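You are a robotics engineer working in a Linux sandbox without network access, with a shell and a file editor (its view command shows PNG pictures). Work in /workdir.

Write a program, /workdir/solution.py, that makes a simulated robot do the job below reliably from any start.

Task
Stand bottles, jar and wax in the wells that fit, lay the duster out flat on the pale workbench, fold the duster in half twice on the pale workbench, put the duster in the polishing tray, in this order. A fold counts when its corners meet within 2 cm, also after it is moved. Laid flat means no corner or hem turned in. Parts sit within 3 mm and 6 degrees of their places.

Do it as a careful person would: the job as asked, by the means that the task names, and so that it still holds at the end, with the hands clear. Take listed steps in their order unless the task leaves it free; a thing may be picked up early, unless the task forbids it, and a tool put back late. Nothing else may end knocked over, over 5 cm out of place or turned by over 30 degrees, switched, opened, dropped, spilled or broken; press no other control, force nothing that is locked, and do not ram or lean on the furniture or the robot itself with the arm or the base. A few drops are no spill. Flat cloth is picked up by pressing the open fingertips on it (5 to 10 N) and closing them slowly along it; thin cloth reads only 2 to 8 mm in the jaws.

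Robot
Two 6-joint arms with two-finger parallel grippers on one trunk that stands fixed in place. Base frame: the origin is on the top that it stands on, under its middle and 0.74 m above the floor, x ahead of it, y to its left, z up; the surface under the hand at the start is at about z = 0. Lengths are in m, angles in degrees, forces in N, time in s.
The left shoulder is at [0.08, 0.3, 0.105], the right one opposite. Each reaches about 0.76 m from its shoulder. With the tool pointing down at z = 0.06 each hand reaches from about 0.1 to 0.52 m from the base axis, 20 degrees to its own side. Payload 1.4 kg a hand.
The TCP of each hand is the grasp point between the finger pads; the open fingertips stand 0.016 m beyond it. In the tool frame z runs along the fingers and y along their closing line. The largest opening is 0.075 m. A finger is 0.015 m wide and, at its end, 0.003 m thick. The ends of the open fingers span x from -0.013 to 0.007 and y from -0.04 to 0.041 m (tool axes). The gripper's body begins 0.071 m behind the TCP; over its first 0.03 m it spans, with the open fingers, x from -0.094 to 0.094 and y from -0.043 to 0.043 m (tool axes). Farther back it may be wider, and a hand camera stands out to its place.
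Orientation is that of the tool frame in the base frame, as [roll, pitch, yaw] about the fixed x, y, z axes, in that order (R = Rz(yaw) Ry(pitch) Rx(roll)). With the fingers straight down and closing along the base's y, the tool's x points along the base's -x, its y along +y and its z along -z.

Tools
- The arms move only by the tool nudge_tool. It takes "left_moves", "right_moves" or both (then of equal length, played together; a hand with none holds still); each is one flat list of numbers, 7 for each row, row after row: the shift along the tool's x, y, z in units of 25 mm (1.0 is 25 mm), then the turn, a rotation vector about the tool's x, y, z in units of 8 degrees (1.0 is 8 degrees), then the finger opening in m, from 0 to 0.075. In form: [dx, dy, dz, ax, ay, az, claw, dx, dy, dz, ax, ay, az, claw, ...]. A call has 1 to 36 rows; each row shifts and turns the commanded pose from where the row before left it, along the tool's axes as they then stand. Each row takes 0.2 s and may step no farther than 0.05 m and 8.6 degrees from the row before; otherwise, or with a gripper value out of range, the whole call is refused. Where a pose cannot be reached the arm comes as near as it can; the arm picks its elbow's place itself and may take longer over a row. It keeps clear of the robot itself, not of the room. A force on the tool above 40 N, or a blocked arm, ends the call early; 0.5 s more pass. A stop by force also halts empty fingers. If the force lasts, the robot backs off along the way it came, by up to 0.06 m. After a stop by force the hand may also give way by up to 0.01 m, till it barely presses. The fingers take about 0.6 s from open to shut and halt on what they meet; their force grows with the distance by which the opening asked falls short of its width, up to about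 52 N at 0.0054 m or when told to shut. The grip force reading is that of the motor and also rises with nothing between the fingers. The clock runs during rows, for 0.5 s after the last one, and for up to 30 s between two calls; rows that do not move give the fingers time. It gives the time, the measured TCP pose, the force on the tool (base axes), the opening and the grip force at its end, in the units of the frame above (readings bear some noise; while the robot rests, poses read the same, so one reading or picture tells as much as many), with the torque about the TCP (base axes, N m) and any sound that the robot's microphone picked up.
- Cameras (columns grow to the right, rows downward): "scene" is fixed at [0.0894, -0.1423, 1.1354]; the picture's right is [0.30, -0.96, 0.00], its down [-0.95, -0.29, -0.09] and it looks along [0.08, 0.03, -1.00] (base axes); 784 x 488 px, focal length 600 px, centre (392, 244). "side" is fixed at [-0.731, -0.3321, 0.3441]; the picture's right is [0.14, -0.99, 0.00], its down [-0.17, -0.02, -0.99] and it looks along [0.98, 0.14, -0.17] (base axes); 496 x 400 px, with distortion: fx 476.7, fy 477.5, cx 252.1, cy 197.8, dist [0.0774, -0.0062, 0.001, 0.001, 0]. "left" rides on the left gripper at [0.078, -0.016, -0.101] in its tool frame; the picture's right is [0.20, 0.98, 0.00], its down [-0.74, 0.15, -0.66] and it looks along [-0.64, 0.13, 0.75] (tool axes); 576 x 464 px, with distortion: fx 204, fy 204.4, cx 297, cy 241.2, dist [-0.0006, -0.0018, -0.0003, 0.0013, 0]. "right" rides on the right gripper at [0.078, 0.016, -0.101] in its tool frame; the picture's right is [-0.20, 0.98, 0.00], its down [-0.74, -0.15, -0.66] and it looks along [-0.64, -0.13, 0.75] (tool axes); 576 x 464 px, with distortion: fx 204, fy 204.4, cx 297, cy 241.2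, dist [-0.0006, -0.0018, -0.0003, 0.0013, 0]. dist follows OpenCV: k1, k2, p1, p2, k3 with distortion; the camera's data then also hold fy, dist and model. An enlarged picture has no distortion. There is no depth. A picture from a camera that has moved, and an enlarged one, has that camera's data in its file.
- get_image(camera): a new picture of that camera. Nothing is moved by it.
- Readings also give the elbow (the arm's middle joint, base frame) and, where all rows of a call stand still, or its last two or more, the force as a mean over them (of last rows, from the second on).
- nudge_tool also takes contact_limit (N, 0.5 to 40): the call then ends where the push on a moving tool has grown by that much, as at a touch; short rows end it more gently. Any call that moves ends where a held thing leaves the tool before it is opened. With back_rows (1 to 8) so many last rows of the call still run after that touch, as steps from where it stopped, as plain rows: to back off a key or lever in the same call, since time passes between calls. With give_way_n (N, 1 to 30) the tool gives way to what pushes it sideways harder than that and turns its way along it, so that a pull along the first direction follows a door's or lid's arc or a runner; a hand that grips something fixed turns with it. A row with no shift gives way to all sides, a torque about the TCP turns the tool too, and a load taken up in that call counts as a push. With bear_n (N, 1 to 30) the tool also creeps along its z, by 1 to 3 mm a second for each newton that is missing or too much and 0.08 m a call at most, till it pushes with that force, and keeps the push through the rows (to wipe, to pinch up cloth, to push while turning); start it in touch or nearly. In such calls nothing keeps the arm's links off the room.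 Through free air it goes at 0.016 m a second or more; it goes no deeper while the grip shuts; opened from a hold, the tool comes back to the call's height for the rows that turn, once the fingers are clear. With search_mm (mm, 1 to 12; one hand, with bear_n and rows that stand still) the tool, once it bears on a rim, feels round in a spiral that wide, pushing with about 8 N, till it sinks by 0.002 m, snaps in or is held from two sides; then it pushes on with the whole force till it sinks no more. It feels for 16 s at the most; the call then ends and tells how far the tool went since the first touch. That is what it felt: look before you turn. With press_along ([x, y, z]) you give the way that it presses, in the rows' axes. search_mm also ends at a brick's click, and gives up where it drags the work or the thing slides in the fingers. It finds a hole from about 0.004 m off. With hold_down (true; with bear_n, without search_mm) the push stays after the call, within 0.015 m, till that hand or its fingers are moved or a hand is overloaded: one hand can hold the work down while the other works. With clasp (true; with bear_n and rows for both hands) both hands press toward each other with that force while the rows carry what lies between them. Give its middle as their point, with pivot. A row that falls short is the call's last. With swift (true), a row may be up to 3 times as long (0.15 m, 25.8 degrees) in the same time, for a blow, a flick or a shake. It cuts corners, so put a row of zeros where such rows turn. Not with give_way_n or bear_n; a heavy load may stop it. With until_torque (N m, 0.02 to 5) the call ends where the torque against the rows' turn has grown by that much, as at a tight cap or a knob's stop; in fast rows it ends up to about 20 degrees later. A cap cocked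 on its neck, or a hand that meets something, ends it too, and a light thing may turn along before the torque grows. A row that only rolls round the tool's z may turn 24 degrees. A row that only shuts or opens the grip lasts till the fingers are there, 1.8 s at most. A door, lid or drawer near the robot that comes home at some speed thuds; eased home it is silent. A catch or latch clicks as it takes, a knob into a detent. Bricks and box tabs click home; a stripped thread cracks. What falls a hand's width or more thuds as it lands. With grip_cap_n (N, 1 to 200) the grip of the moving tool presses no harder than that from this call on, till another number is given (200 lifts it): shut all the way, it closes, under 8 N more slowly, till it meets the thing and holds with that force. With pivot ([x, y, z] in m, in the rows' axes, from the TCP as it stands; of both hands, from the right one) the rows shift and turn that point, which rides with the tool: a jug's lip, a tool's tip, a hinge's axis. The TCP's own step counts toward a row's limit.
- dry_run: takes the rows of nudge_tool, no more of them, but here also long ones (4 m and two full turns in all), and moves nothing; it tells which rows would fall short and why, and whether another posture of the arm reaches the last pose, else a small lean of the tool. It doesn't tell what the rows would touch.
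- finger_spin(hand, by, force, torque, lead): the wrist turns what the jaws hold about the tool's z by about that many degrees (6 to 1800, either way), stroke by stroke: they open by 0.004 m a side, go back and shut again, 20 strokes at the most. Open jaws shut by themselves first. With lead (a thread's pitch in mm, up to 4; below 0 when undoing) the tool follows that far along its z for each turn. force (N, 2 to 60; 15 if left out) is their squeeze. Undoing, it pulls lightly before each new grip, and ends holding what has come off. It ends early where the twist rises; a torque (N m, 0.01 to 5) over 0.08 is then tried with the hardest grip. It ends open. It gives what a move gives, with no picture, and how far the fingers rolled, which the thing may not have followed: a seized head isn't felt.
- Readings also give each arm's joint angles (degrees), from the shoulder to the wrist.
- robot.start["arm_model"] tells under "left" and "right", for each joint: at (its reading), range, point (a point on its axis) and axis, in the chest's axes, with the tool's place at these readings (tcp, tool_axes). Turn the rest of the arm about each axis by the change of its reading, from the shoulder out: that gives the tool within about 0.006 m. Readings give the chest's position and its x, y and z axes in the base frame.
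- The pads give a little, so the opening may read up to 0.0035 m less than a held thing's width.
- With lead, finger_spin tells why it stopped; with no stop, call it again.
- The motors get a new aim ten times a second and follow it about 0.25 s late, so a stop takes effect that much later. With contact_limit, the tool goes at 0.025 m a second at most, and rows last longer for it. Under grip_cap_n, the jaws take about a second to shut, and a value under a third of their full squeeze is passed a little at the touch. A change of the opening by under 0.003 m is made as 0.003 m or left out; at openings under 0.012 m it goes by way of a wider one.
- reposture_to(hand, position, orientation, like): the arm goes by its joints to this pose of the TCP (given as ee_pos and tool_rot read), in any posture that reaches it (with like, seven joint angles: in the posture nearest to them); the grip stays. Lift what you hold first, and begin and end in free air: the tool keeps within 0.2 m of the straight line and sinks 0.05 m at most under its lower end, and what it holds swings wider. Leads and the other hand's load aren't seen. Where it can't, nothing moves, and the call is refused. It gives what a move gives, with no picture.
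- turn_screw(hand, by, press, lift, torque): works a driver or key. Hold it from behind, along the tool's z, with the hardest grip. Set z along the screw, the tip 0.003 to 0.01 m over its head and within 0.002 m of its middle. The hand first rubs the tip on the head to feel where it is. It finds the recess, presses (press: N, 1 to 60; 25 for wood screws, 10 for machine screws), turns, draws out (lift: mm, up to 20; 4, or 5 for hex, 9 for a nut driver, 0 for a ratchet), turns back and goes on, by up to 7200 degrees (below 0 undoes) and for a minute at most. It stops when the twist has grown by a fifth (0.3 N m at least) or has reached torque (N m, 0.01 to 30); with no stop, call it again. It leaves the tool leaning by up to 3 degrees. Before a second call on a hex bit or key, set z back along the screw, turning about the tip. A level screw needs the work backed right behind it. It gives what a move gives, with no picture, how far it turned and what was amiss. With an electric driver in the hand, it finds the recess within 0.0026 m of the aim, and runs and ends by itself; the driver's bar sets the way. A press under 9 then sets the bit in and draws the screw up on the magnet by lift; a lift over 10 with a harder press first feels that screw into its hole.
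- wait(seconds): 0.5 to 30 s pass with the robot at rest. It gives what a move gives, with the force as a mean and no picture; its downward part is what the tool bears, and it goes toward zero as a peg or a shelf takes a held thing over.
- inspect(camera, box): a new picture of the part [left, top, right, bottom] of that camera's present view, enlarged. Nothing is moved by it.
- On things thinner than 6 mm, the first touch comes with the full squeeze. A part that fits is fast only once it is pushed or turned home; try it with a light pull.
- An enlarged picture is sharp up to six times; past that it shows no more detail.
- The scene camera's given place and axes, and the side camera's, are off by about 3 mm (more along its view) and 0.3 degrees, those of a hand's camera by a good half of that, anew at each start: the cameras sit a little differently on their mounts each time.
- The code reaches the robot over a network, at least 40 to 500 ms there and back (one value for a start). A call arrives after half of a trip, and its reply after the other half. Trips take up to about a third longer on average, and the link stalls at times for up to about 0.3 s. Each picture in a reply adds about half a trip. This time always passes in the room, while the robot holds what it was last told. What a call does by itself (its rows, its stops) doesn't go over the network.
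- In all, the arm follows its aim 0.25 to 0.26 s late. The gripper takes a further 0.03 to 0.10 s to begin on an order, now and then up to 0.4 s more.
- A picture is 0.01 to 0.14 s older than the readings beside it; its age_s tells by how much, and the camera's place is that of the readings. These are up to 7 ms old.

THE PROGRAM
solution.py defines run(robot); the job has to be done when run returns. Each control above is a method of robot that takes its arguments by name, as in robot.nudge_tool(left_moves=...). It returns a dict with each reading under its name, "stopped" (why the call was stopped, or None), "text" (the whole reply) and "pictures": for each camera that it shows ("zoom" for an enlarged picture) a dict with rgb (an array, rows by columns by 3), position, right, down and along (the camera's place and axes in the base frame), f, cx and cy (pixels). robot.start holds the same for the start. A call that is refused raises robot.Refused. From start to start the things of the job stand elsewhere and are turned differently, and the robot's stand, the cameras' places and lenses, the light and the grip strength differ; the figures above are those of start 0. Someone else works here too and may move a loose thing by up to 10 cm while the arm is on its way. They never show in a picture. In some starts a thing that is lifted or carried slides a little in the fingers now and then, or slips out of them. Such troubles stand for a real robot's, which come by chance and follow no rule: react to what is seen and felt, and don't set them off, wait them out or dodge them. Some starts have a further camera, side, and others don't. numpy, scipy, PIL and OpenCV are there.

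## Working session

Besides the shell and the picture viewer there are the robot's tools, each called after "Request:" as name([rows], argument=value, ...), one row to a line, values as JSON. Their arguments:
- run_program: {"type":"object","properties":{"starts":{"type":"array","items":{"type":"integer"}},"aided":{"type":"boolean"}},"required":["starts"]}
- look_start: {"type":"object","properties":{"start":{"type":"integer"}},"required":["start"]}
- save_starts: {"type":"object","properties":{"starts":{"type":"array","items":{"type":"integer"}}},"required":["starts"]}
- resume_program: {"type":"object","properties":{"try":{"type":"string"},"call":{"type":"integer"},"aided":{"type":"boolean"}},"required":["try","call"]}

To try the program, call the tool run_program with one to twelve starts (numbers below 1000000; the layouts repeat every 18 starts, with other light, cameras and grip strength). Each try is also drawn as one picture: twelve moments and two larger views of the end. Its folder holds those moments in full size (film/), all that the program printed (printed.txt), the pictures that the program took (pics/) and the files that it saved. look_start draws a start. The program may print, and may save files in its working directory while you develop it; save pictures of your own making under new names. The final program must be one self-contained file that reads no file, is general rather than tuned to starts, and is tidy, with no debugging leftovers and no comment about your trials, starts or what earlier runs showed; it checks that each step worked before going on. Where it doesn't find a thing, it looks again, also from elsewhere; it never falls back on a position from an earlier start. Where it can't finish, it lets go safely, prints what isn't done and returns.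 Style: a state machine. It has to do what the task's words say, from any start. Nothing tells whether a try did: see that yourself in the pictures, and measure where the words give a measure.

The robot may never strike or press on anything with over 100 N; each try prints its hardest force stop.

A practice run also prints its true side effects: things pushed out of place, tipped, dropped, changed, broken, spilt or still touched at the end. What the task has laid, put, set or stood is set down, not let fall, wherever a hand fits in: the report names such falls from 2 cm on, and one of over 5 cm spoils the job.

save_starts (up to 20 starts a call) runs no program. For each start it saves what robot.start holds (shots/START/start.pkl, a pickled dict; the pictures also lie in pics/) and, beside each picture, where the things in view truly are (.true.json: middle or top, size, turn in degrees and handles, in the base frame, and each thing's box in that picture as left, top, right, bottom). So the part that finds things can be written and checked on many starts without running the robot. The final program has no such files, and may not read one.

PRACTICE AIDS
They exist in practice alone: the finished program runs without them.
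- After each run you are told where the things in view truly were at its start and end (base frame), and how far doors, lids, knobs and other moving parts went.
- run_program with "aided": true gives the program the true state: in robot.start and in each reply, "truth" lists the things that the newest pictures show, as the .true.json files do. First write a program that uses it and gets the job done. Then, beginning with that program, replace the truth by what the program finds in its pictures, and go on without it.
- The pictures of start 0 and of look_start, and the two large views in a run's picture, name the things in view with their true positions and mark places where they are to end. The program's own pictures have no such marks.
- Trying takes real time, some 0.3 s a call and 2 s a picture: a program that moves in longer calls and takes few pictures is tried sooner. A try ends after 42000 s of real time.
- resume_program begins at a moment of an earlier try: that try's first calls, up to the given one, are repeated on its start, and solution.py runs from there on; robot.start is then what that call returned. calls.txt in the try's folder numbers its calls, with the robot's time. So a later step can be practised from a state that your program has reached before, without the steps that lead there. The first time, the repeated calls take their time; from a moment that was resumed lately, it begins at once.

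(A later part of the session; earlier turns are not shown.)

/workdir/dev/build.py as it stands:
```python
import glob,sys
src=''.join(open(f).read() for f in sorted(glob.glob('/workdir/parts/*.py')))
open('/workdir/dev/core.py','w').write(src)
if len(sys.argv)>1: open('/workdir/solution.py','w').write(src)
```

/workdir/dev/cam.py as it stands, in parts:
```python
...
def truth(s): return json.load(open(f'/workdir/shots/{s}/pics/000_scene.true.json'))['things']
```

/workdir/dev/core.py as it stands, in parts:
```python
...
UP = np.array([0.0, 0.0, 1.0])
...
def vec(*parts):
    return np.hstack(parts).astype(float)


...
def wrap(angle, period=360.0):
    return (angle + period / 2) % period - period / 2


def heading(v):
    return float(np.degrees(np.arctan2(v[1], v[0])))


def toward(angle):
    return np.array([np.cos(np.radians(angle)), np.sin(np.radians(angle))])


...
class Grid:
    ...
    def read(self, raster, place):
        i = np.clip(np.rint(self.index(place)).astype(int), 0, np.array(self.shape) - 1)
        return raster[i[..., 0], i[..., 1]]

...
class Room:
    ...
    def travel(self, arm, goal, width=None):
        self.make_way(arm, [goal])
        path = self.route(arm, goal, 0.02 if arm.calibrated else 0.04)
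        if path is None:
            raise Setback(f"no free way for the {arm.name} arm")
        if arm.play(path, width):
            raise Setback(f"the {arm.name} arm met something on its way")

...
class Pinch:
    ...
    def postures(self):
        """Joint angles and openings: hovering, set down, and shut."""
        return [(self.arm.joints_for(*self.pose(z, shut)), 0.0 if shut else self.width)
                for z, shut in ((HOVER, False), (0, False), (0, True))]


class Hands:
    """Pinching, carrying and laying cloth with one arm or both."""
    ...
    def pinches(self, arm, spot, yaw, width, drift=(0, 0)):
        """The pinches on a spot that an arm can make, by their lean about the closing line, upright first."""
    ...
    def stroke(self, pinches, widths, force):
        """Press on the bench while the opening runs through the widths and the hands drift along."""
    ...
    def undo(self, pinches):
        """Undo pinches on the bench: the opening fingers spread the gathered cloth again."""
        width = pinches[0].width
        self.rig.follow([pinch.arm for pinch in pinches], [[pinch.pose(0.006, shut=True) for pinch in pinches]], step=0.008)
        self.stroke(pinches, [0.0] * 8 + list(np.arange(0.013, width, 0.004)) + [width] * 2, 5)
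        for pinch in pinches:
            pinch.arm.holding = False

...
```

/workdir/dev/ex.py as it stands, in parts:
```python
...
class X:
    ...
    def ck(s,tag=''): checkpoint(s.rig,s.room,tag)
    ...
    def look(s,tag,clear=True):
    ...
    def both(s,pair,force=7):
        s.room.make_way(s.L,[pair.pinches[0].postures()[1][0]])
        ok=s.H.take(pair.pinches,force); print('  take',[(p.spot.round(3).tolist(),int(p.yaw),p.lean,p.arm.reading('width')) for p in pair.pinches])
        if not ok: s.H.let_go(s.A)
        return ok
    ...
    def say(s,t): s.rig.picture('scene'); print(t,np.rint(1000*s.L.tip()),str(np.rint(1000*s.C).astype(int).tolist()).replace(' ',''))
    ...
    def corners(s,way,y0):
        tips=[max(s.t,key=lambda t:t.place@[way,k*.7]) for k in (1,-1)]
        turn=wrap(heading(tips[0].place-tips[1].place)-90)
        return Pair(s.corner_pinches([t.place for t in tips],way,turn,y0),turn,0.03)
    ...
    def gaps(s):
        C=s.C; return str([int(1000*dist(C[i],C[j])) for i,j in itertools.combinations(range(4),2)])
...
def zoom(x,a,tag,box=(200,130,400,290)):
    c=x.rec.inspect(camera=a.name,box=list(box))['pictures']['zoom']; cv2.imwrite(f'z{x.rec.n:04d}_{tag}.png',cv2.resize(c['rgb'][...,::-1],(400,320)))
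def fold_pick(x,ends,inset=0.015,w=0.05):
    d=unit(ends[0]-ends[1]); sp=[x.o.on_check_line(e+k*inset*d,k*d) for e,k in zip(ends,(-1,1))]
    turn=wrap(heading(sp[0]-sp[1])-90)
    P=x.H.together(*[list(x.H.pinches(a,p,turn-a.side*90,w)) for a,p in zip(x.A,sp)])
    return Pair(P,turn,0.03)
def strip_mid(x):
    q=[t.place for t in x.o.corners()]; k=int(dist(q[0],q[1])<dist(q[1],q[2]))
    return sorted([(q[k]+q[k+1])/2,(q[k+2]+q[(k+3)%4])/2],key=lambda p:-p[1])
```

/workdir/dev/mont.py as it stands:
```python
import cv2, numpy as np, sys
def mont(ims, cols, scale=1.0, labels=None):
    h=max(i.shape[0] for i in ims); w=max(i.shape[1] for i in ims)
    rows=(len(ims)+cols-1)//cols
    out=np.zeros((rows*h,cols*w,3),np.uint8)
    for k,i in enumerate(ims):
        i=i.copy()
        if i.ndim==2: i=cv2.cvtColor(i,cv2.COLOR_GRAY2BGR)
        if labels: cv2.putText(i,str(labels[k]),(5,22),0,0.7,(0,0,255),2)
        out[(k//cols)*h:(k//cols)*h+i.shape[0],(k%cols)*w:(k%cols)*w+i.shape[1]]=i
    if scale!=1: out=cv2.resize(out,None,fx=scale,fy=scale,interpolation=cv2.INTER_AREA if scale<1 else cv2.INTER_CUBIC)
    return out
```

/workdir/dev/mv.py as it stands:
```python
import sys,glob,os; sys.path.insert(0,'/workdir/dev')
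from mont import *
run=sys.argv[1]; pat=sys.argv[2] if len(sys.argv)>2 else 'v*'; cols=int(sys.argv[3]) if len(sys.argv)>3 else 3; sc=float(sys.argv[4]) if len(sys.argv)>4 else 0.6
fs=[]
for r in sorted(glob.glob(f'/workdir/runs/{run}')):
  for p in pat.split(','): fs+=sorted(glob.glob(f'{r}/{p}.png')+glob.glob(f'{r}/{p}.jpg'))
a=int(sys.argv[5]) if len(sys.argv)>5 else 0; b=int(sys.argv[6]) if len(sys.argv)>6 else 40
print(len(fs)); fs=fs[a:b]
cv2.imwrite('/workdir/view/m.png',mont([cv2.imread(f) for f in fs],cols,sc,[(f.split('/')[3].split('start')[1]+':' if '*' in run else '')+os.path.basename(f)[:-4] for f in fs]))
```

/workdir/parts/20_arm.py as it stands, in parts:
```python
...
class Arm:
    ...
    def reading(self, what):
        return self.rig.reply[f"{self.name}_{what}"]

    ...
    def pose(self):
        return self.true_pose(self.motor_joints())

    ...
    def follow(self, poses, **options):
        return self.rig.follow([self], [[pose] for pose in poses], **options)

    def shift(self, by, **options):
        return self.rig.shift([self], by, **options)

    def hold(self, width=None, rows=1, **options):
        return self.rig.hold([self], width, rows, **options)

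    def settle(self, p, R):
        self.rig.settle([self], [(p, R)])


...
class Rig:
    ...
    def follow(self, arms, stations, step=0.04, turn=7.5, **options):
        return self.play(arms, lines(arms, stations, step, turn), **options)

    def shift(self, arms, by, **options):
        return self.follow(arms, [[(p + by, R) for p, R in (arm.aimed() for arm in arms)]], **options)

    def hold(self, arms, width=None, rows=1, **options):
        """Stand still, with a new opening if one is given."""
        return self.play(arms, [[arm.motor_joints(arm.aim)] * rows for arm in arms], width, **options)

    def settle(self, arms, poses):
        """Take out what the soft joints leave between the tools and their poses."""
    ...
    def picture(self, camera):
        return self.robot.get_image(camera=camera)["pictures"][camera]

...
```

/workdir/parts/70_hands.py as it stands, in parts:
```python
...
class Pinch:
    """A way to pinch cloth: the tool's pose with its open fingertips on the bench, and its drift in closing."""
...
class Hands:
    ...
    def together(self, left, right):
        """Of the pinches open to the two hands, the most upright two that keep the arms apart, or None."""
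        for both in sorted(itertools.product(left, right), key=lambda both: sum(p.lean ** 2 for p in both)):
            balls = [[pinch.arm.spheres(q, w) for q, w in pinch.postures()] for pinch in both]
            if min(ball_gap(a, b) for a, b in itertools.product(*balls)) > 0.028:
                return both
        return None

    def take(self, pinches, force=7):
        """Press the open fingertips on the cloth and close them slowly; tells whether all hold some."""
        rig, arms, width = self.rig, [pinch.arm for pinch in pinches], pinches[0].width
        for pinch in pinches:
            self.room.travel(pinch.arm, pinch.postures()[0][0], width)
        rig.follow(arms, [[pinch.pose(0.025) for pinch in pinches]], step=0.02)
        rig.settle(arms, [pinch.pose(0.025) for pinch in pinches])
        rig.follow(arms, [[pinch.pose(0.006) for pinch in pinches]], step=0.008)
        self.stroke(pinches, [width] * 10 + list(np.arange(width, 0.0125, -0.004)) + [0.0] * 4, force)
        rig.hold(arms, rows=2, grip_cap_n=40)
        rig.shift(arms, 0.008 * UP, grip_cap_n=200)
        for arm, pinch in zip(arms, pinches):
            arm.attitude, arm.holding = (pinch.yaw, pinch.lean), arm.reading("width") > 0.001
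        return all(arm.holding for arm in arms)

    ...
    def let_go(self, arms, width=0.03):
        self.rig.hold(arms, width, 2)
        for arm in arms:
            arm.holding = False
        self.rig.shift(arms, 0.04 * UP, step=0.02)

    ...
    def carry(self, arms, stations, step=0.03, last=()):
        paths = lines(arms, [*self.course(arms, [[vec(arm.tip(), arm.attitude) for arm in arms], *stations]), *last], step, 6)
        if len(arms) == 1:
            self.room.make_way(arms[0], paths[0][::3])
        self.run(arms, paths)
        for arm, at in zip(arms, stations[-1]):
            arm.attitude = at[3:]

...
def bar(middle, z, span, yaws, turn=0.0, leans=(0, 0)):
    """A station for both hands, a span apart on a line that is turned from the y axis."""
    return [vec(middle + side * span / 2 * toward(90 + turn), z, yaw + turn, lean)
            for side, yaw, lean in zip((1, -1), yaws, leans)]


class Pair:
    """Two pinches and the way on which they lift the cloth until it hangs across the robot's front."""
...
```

View /workdir/view/m.png

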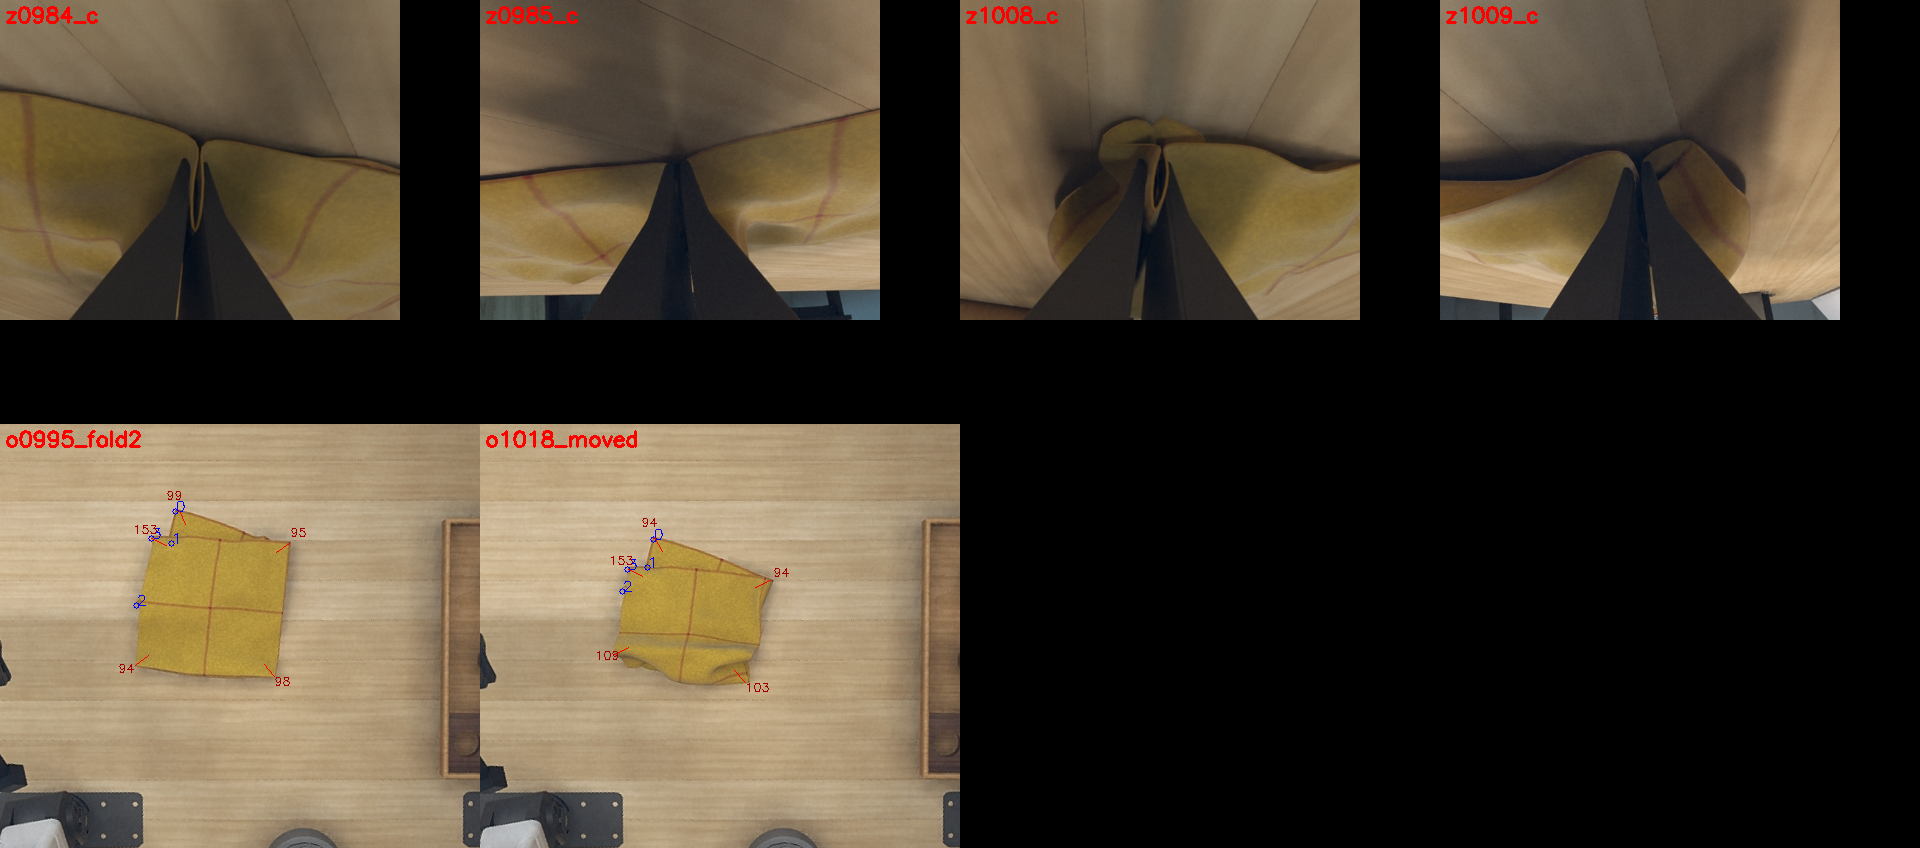

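```bash
cd /workdir
cat > solution.py <<'EOF'
import sys; sys.path.insert(0,'/workdir/dev')
from ex import *
def trial(x,p,force,tag):
    a=p.arm; H=x.H; w=p.width; u=toward(p.yaw+90)
    x.room.travel(a,p.postures()[0][0],w); a.follow([p.pose(0.025)],step=0.02); a.settle(*p.pose(0.025)); a.follow([p.pose(0.008)],step=0.008)
    x.rig.picture('scene'); C0=x.C
    def note():
        zoom(x,a,tag+'%d'%(1e4*a.reading('width')),(240,150,360,246)); x.rig.picture('scene'); print(tag,a.reading('width'),'z %.1f'%(1e3*a.tip()[2]),a.reading('contact_force')[2],np.rint((x.C-C0)[[0,3,1,2],:2]@u*1000))
    for ws in([w]*10+[.071,.067,.063,.059],[.055,.051,.047,.043,.039,.035,.031],[.027,.023,.019],[.015,.012],[0,0,0,0]):
        H.stroke([p],ws,force); note()
    a.hold(rows=2,grip_cap_n=40); a.shift(0.05*UP,grip_cap_n=200); note(); a.shift(-0.045*UP); H.undo([p]); a.shift(0.04*UP)
def run(robot):
    x=X(robot,'066_start9',970); H=x.H; x.show=0; x.look('0')
    trial(x,fold_pick(x,strip_mid(x),0.015,0.075).pinches[0],28,'A')
    x.look('1'); q=sorted([t.place for t in x.o.corners()],key=lambda p:p[1])[:2]; h=heading(q[1]-q[0])+90
    trial(x,next(H.pinches(x.R,(q[0]+q[1])/2+0.018*toward(h),h,0.075)),10,'C')
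EOF
python3 dev/off.py | tail -3
```

```text
C 0.012 z 8.0 2.2 [0. 0. 0. 0.]
C 0.0019 z 8.0 2.2 [0. 0. 0. 0.]
C 0.0019 z 58.0 2.2 [0. 0. 0. 0.]
```

Request:
resume_program(try="066_start9", call=970, aided=true)

```text
start 9: the program ran to its end; ended at 1821 s after 65 calls; force stops 1, the hardest at 55 N; side effects: none; picture: runs/075_start9/film.png
truly, at the start (base frame, m): polishing tray middle [0.243, -0.012, 0.014], turned 29.0 degrees; shellac bottle middle [0.284, 0.028, 0.054], turned 29.0 degrees; oil bottle middle [0.244, -0.119, 0.046], turned 29.0 degrees; pumice jar middle [0.323, -0.065, 0.034], turned 29.0 degrees; wax stick middle [0.201, -0.029, 0.044], turned 29.0 degrees; duster middle [0.294, 0.571, 0.017], its own corners [[0.241, 0.458, 0.001], [0.215, 0.587, 0.001], [0.411, 0.645, 0.001], [0.406, 0.59, 0.001]], 27% lying open; pale workbench top [0.16, 0.345, 0.0], turned -90.0 degrees; polishing tray top [0.26, -0.043, 0.006], turned 29.0 degrees
truly, at the end (base frame, m): polishing tray middle [0.274, -0.292, 0.014], turned 89.0 degrees; shellac bottle middle [0.259, -0.237, 0.054], turned 89.0 degrees; oil bottle middle [0.368, -0.343, 0.046], turned 89.0 degrees; pumice jar middle [0.359, -0.248, 0.034], turned 89.0 degrees; wax stick middle [0.268, -0.337, 0.044], turned 89.0 degrees; duster middle [0.322, 0.052, 0.003], its own corners [[0.501, -0.018, 0.001], [0.261, 0.232, 0.001], [0.26, 0.234, 0.006], [0.493, -0.007, 0.001]], 49% lying open; pale workbench top [0.16, 0.345, 0.0], turned -90.0 degrees; polishing tray top [0.31, -0.292, 0.006], turned 89.0 degrees
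971 0 [[499,-13,1],[243,238,1],[244,239,7],[495,-7,1]] 0.52 0.50 
   !979 stopped in row 14 (left hand): the held thing left the tool; the commanded pose is now the measured one
A 0.0576 z 2.3 21.6 [-10. -10.   8.   8.]
A 0.0301 z -1.7 25.6 [-29. -29.  26.  24.]
   !986 stopped in row 3 (left hand): the held thing left the tool; the commanded pose is now the measured one
A 0.0182 z 2.1 23.5 [-33. -33.  30.  31.]
   !990 stopped in row 2 (left hand): the held thing left the tool; the commanded pose is now the measured one
A 0.0112 z 3.2 19.4 [-37. -37.  34.  34.]
A 0.0035 z -2.7 28.3 [-38. -53.  38.  38.]
A 0.0029 z 33.6 -1.6 [-41. -55.  49.  48.]
   !1001 stopped in row 2 (left hand): the force on the tool passed its limit at 55 N (the readings are from after the stop); the commanded pose is now the measured one
1006 1 [[504,-8,1],[259,238,1],[259,240,6],[492,8,1]] 0.52 0.48 
C 0.0573 z -3.1 12.0 [11. 11.  0.  1.]
C 0.0304 z -3.5 12.0 [26. 31.  3.  4.]
C 0.0179 z -3.1 11.2 [28. 27.  3.  4.]
C 0.0134 z -3.5 12.2 [27. 27.  3.  4.]
C 0.0029 z -3.3 12.4 [29. 30.  3.  4.]
C 0.0029 z 37.0 -2.3 [59. 57.  3.  4.]
```

```bash
cd /workdir; python3 dev/mv.py '075_start9' 'z*' 6 0.8
```

```text
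12
```

View /workdir/view/m.png

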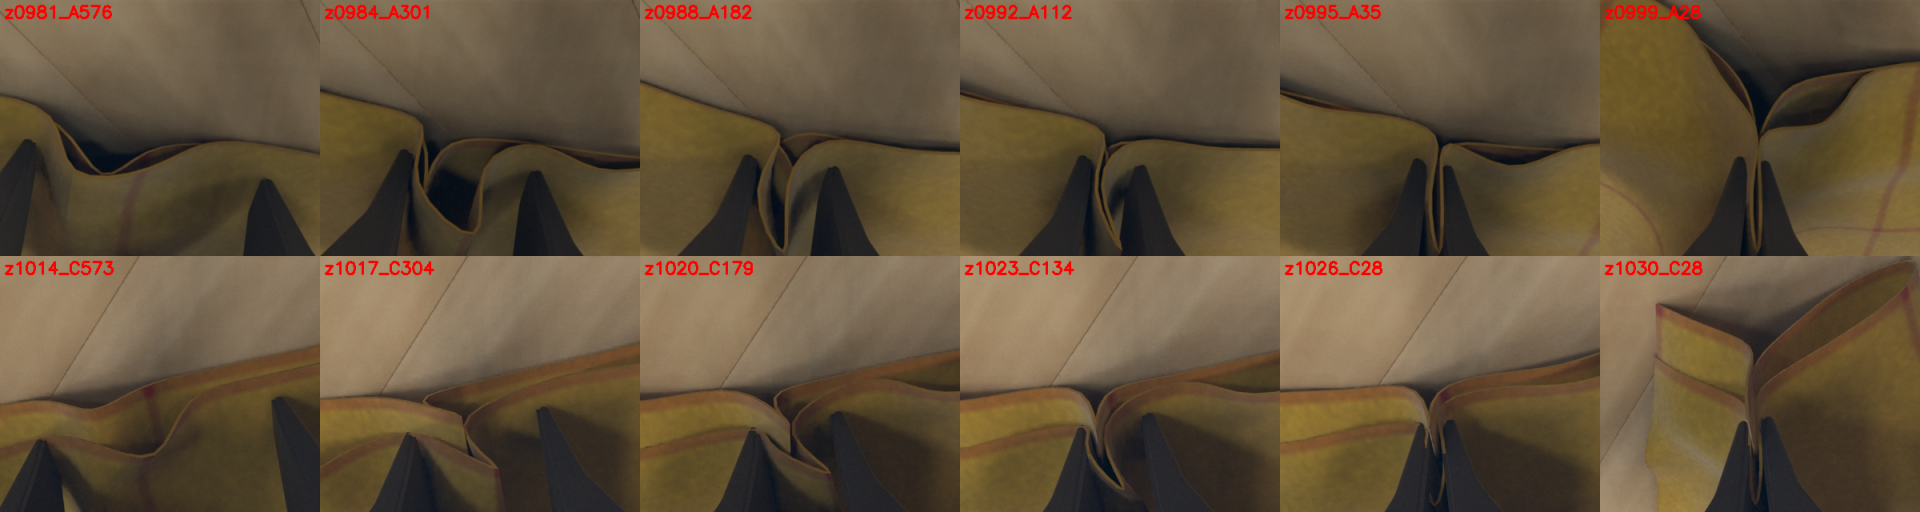

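```bash
cd /workdir; python3 - <<'EOF'
f='parts/70_hands.py'; s=open(f).read()
s=s.replace('''        self.stroke(pinches, [width] * 10 + list(np.arange(width, 0.0125, -0.004)) + [0.0] * 4, force)
''','''        if force>7:
            self.stroke(pinches, [width] * 10 + list(np.arange(width, 0.0145, -0.004)), force)
            rig.shift(arms, 0.004 * UP, width=0.015)
            rig.hold(arms, 0.0, 3)
        else:
            self.stroke(pinches, [width] * 10 + list(np.arange(width, 0.0125, -0.004)) + [0.0] * 4, force)
''')
open(f,'w').write(s)
EOF
python3 dev/build.py
cat > solution.py <<'EOF'
import sys; sys.path.insert(0,'/workdir/dev')
from ex import *
def run(robot):
    x=X(robot,'066_start9',970); H=x.H; x.show=0; x.look('0'); B=(240,150,360,246)
    pair=fold_pick(x,strip_mid(x),0.015,0.075); P=pair.pinches
    x.both(pair,16); x.say('shut')
    for a in x.A: zoom(x,a,'c',B)
    mid=(P[0].spot+P[1].spot)/2; span=pair.span+0.002; leans=[p.lean for p in P]
    H.carry(x.A,[bar(mid,0.18,span,(-90,90),pair.turn,leans)],0.02); x.say('hang')
    for a in x.A: zoom(x,a,'h',(170,130,430,338))
    def lay(h):
        H.carry(x.A,[bar(vec(0.54,0.12),h+0.02,span,(-90,90),0,(25,25))],0.03); x.say('out')
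        H.carry(x.A,[bar(vec(a,0.12),z,span,(-90,90),0,(25,25)) for a,z in((0.54,h),(0.37,h*0.45),(0.3,0.025),(0.25,0.01))],0.03); x.say('laid')
    lay(0.16); x.ck()
    H.let_go(x.A,0.02); x.look('fold2'); print(x.gaps(),x.rec.truth['duster']['top_z']); x.ck()
    try:
        q=sorted(sorted([t.place for t in x.o.corners()],key=lambda p:p[0])[:2],key=lambda p:-p[1]); turn=wrap(heading(q[0]-q[1])-90); u=toward(turn); w=0.06
        P=H.together(*[list(H.pinches(a,p-a.side*0.02*toward(turn+90)+(w/2+0.004)*u,turn-a.side*90,w,u*w/2)) for a,p in zip(x.A,q)]); pair=Pair(P,turn,0)
        x.both(pair,16); x.say('shut')
        for a in x.A: zoom(x,a,'c',B)
        mid=(P[0].end+P[1].end)/2; span=pair.span+0.002; leans=[p.lean for p in P]
        H.carry(x.A,[bar(mid,0.15,span,(-90,90),pair.turn,leans)],0.02); x.say('hang')
        lay(0.13)
        H.undo([Pinch(a,vec(0.25-w/2,0.12+a.side*span/2),-90*a.side,25,w,(w/2,0)) for a in x.A]); x.rig.shift(x.A,0.04*UP)
        x.look('moved'); print(x.gaps(),x.rec.truth['duster']['top_z'])
    except Exception as e: print(repr(e))
EOF
python3 dev/off.py | tail -3
```

```text
[358, 358, 7, 6, 351, 351] 0.01
CK 997  t=1735
TypeError("'NoneType' object is not iterable")
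```

Request:
resume_program(try="066_start9", call=970, aided=true)

```text
start 9: the program ran to its end; ended at 1844 s after 60 calls; force stops 0; side effects: none; picture: runs/076_start9/film.png
truly, at the start (base frame, m): polishing tray middle [0.243, -0.012, 0.014], turned 29.0 degrees; shellac bottle middle [0.284, 0.028, 0.054], turned 29.0 degrees; oil bottle middle [0.244, -0.119, 0.046], turned 29.0 degrees; pumice jar middle [0.323, -0.065, 0.034], turned 29.0 degrees; wax stick middle [0.201, -0.029, 0.044], turned 29.0 degrees; duster middle [0.294, 0.571, 0.017], its own corners [[0.241, 0.458, 0.001], [0.215, 0.587, 0.001], [0.411, 0.645, 0.001], [0.406, 0.59, 0.001]], 27% lying open; pale workbench top [0.16, 0.345, 0.0], turned -90.0 degrees; polishing tray top [0.26, -0.043, 0.006], turned 29.0 degrees
truly, at the end (base frame, m): polishing tray middle [0.274, -0.292, 0.014], turned 89.0 degrees; shellac bottle middle [0.259, -0.237, 0.054], turned 89.0 degrees; oil bottle middle [0.368, -0.343, 0.046], turned 89.0 degrees; pumice jar middle [0.359, -0.248, 0.034], turned 89.0 degrees; wax stick middle [0.268, -0.337, 0.044], turned 89.0 degrees; duster middle [0.281, 0.134, 0.008], its own corners [[0.37, 0.21, 0.004], [0.341, 0.224, 0.005], [0.333, 0.243, 0.001], [0.348, 0.216, 0.002]], 25% lying open; pale workbench top [0.16, 0.345, 0.0], turned -90.0 degrees; polishing tray top [0.31, -0.292, 0.006], turned 89.0 degrees
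971 0 [[499,-13,1],[243,238,1],[244,239,7],[495,-7,1]] 0.52 0.50 
   !980 stopped in row 26 (left hand): the held thing left the tool; the commanded pose is now the measured one
  take [([0.362, 0.105], -134, 20, 0.0029), ([0.26, 0.0], 45, 30, 0.0016)]
shut [361. 105.   8.] [[484,14,1],[280,222,1],[281,223,5],[476,24,1]]
hang [362. 106. 173.] [[376,119,8],[376,121,29],[372,138,30],[375,125,41]]
out [541. 193. 174.] [[543,212,10],[542,194,31],[533,226,34],[536,216,45]]
laid [262. 190.   9.] [[422,197,1],[379,184,3],[394,220,1],[400,208,1]]
CK 996  t=1783
   !997 left hand out of reach, approached as far as the arm can: row 1 (row 1: the arm can't take that pose from this posture; short by 0.0 m and 3.0 degrees)
1001 fold2 [[424,196,1],[381,183,3],[394,220,1],[402,206,1]] 0.27 0.26 
[44, 38, 24, 39, 31, 16] 0.029
CK 1001  t=1792
   !1010 stopped in row 22 (right hand): the held thing left the tool; the commanded pose is now the measured one
   !1012 stopped in row 1 (left hand): the held thing left the tool; the commanded pose is now the measured one
  take [([0.278, 0.189], -92, 30, 0.0042), ([0.273, 0.061], 87, 30, 0.0019)]
shut [297. 178.  15.] [[417,205,1],[378,188,3],[387,226,1],[392,210,1]]
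hang [308. 185. 151.] [[326,195,25],[322,185,55],[313,219,43],[316,203,56]]
out [538. 180. 152.] [[557,187,28],[556,178,60],[552,217,46],[550,195,56]]
laid [253. 180.  11.] [[376,196,5],[349,211,11],[345,234,1],[353,205,7]]
1030 moved [[370,210,4],[341,224,5],[333,243,1],[348,216,2]] 0.25 0.24 
[32, 49, 22, 20, 11, 30] 0.033
```

```bash
cd /workdir; python3 dev/mv.py '076_start9' 'z*,o*fold*,o*mov*' 4 0.9
```

```text
8
```

View /workdir/view/m.png

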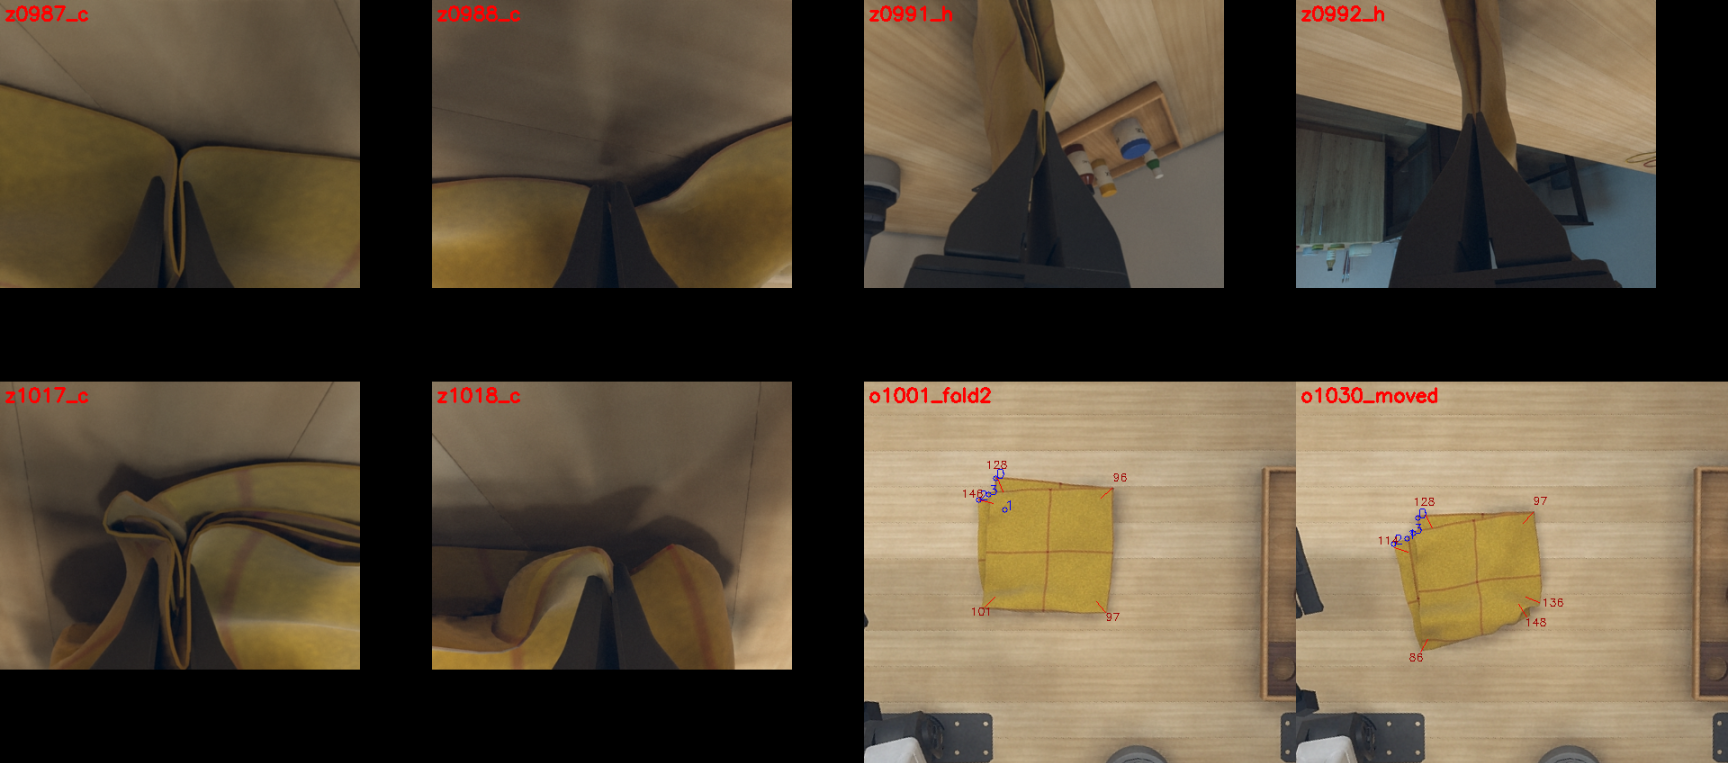

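```bash
cd /workdir
cat > solution.py <<'EOF'
import sys; sys.path.insert(0,'/workdir/dev')
from ex import *
def probe(x,a,spot,yaw):
    p=Pinch(a,spot,yaw,0,0.0); x.room.travel(a,p.postures()[0][0],0.0); a.follow([p.pose(0.02)],step=0.02); a.settle(*p.pose(0.02)); a.follow([p.pose(0.008)],step=0.008)
    a.hold(rows=10,bear_n=5); z=a.tip()[2]; a.shift(0.03*UP); return round(1e3*z,1)
def edge(x,a,place,yaw,inward,depth,t,tag):
    """place: point on the edge; inward: unit vector into the cloth"""
    H=x.H; w=depth+0.008; p=Pinch(a,place+(depth-w/2)*inward,yaw,0,w,inward*w/2)
    p.R=rot(np.cross(vec(inward,0),UP)*np.degrees(t/w))@p.R; p.p=vec(p.spot,0)-p.R@FINGERTIP
    x.room.travel(a,p.postures()[0][0],w); a.follow([p.pose(0.02)],step=0.02); a.settle(*p.pose(0.02)); a.follow([p.pose(0.007)],step=0.008)
    x.rig.picture('scene'); C0=x.C
    def note():
        zoom(x,a,tag+'_%d'%(1e4*a.reading('width')),(250,160,350,240)); x.rig.picture('scene'); print(tag,a.reading('width'),'%.2f'%(vec(a.reading('wrist_torque'))@p.R[:,0]),str(np.rint((x.C-C0)*1000).astype(int)[[1,2] if a is x.L else [0,3]].tolist()))
    H.stroke([p],[w]*10,9); note()
    H.stroke([p],list(np.arange(w,0.0135,-0.004)),9); note()
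    last=a.width; H.stroke([p],[last,0,0,0],9); a.hold(rows=2,grip_cap_n=40); note(); a.shift(0.03*UP,grip_cap_n=200); note()
    a.shift(-0.026*UP); a.hold(0.035,2); a.shift(0.03*UP); note()
def run(robot):
    x=X(robot,'066_start9',970); H=x.H; x.show=0; x.look('0')
    u,v=toward(135.5),toward(45.5); A=vec(.243,.238)
    z=[probe(x,x.L,A-0.1*u+k*0.02*v,-45) for k in (1,-1)]; print(z); t=float(np.clip(z[1]-z[0],1,4))/1000
    x.look('1'); q=[c.place for c in x.o.corners()]; A=max(q,key=lambda p:p[1]); B=max(q,key=lambda p:p[0]); M=min(q,key=lambda p:p[1])
    edge(x,x.L,A-0.014*u,-45,-v,0.02,t,'A20')
    edge(x,x.R,B+0.014*u,135,-v,0.034,t,'B34')
    edge(x,x.R,M+0.014*u,135,v,0.025,t,'M25')
    x.look('2')
EOF
python3 dev/off.py | tail -3
```

```text
A20 0.0019 -0.04 [[0, 0, 0], [0, 0, 0]]
A20 0.0019 -0.04 [[0, 0, 0], [0, 0, 0]]
A20 0.035 -0.04 [[0, 0, 0], [0, 0, 0]]
Traceback (most recent call last):
  File "/workdir/dev/off.py", line 31, in <module>
    g={}; exec(open('/workdir/solution.py').read(),g); g['run'](None)
                                                       ~~~~~~~~^^^^^^
  File "<string>", line 24, in run
  File "<string>", line 10, in edge
  File "/workdir/dev/core.py", line 738, in travel
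    self.make_way(arm, [goal])
    ~~~~~~~~~~~~~^^^^^^^^^^^^^
  File "/workdir/dev/core.py", line 748, in make_way
    taken = [np.concatenate(part) for part in zip(*(arm.spheres(q, OPEN) for q in path))]
                                              ~~~^^^^^^^^^^^^^^^^^^^^^^^^^^^^^^^^^^^^^^^
  File "/workdir/dev/core.py", line 748, in <genexpr>
    taken = [np.concatenate(part) for part in zip(*(arm.spheres(q, OPEN) for q in path))]
                                                    ~~~~~~~~~~~^^^^^^^^^
  File "/workdir/dev/core.py", line 284, in spheres
    p, R = self.true_pose(q)
           ~~~~~~~~~~~~~~^^^
  File "/workdir/dev/core.py", line 238, in true_pose
    p, R, _ = chain(self.axis, q + self.joint_errors(q, errors))
                                   ~~~~~~~~~~~~~~~~~^^^^^^^^^^^
  File "/workdir/dev/core.py", line 233, in joint_errors
    lever = FOREARM * np.sin(np.radians(q[1] + q[2] - FOREARM_BEND)) + 0.1 * np.sin(np.radians(q[1:4].sum()))
                                        ~^^^
TypeError: 'NoneType' object is not subscriptable
```

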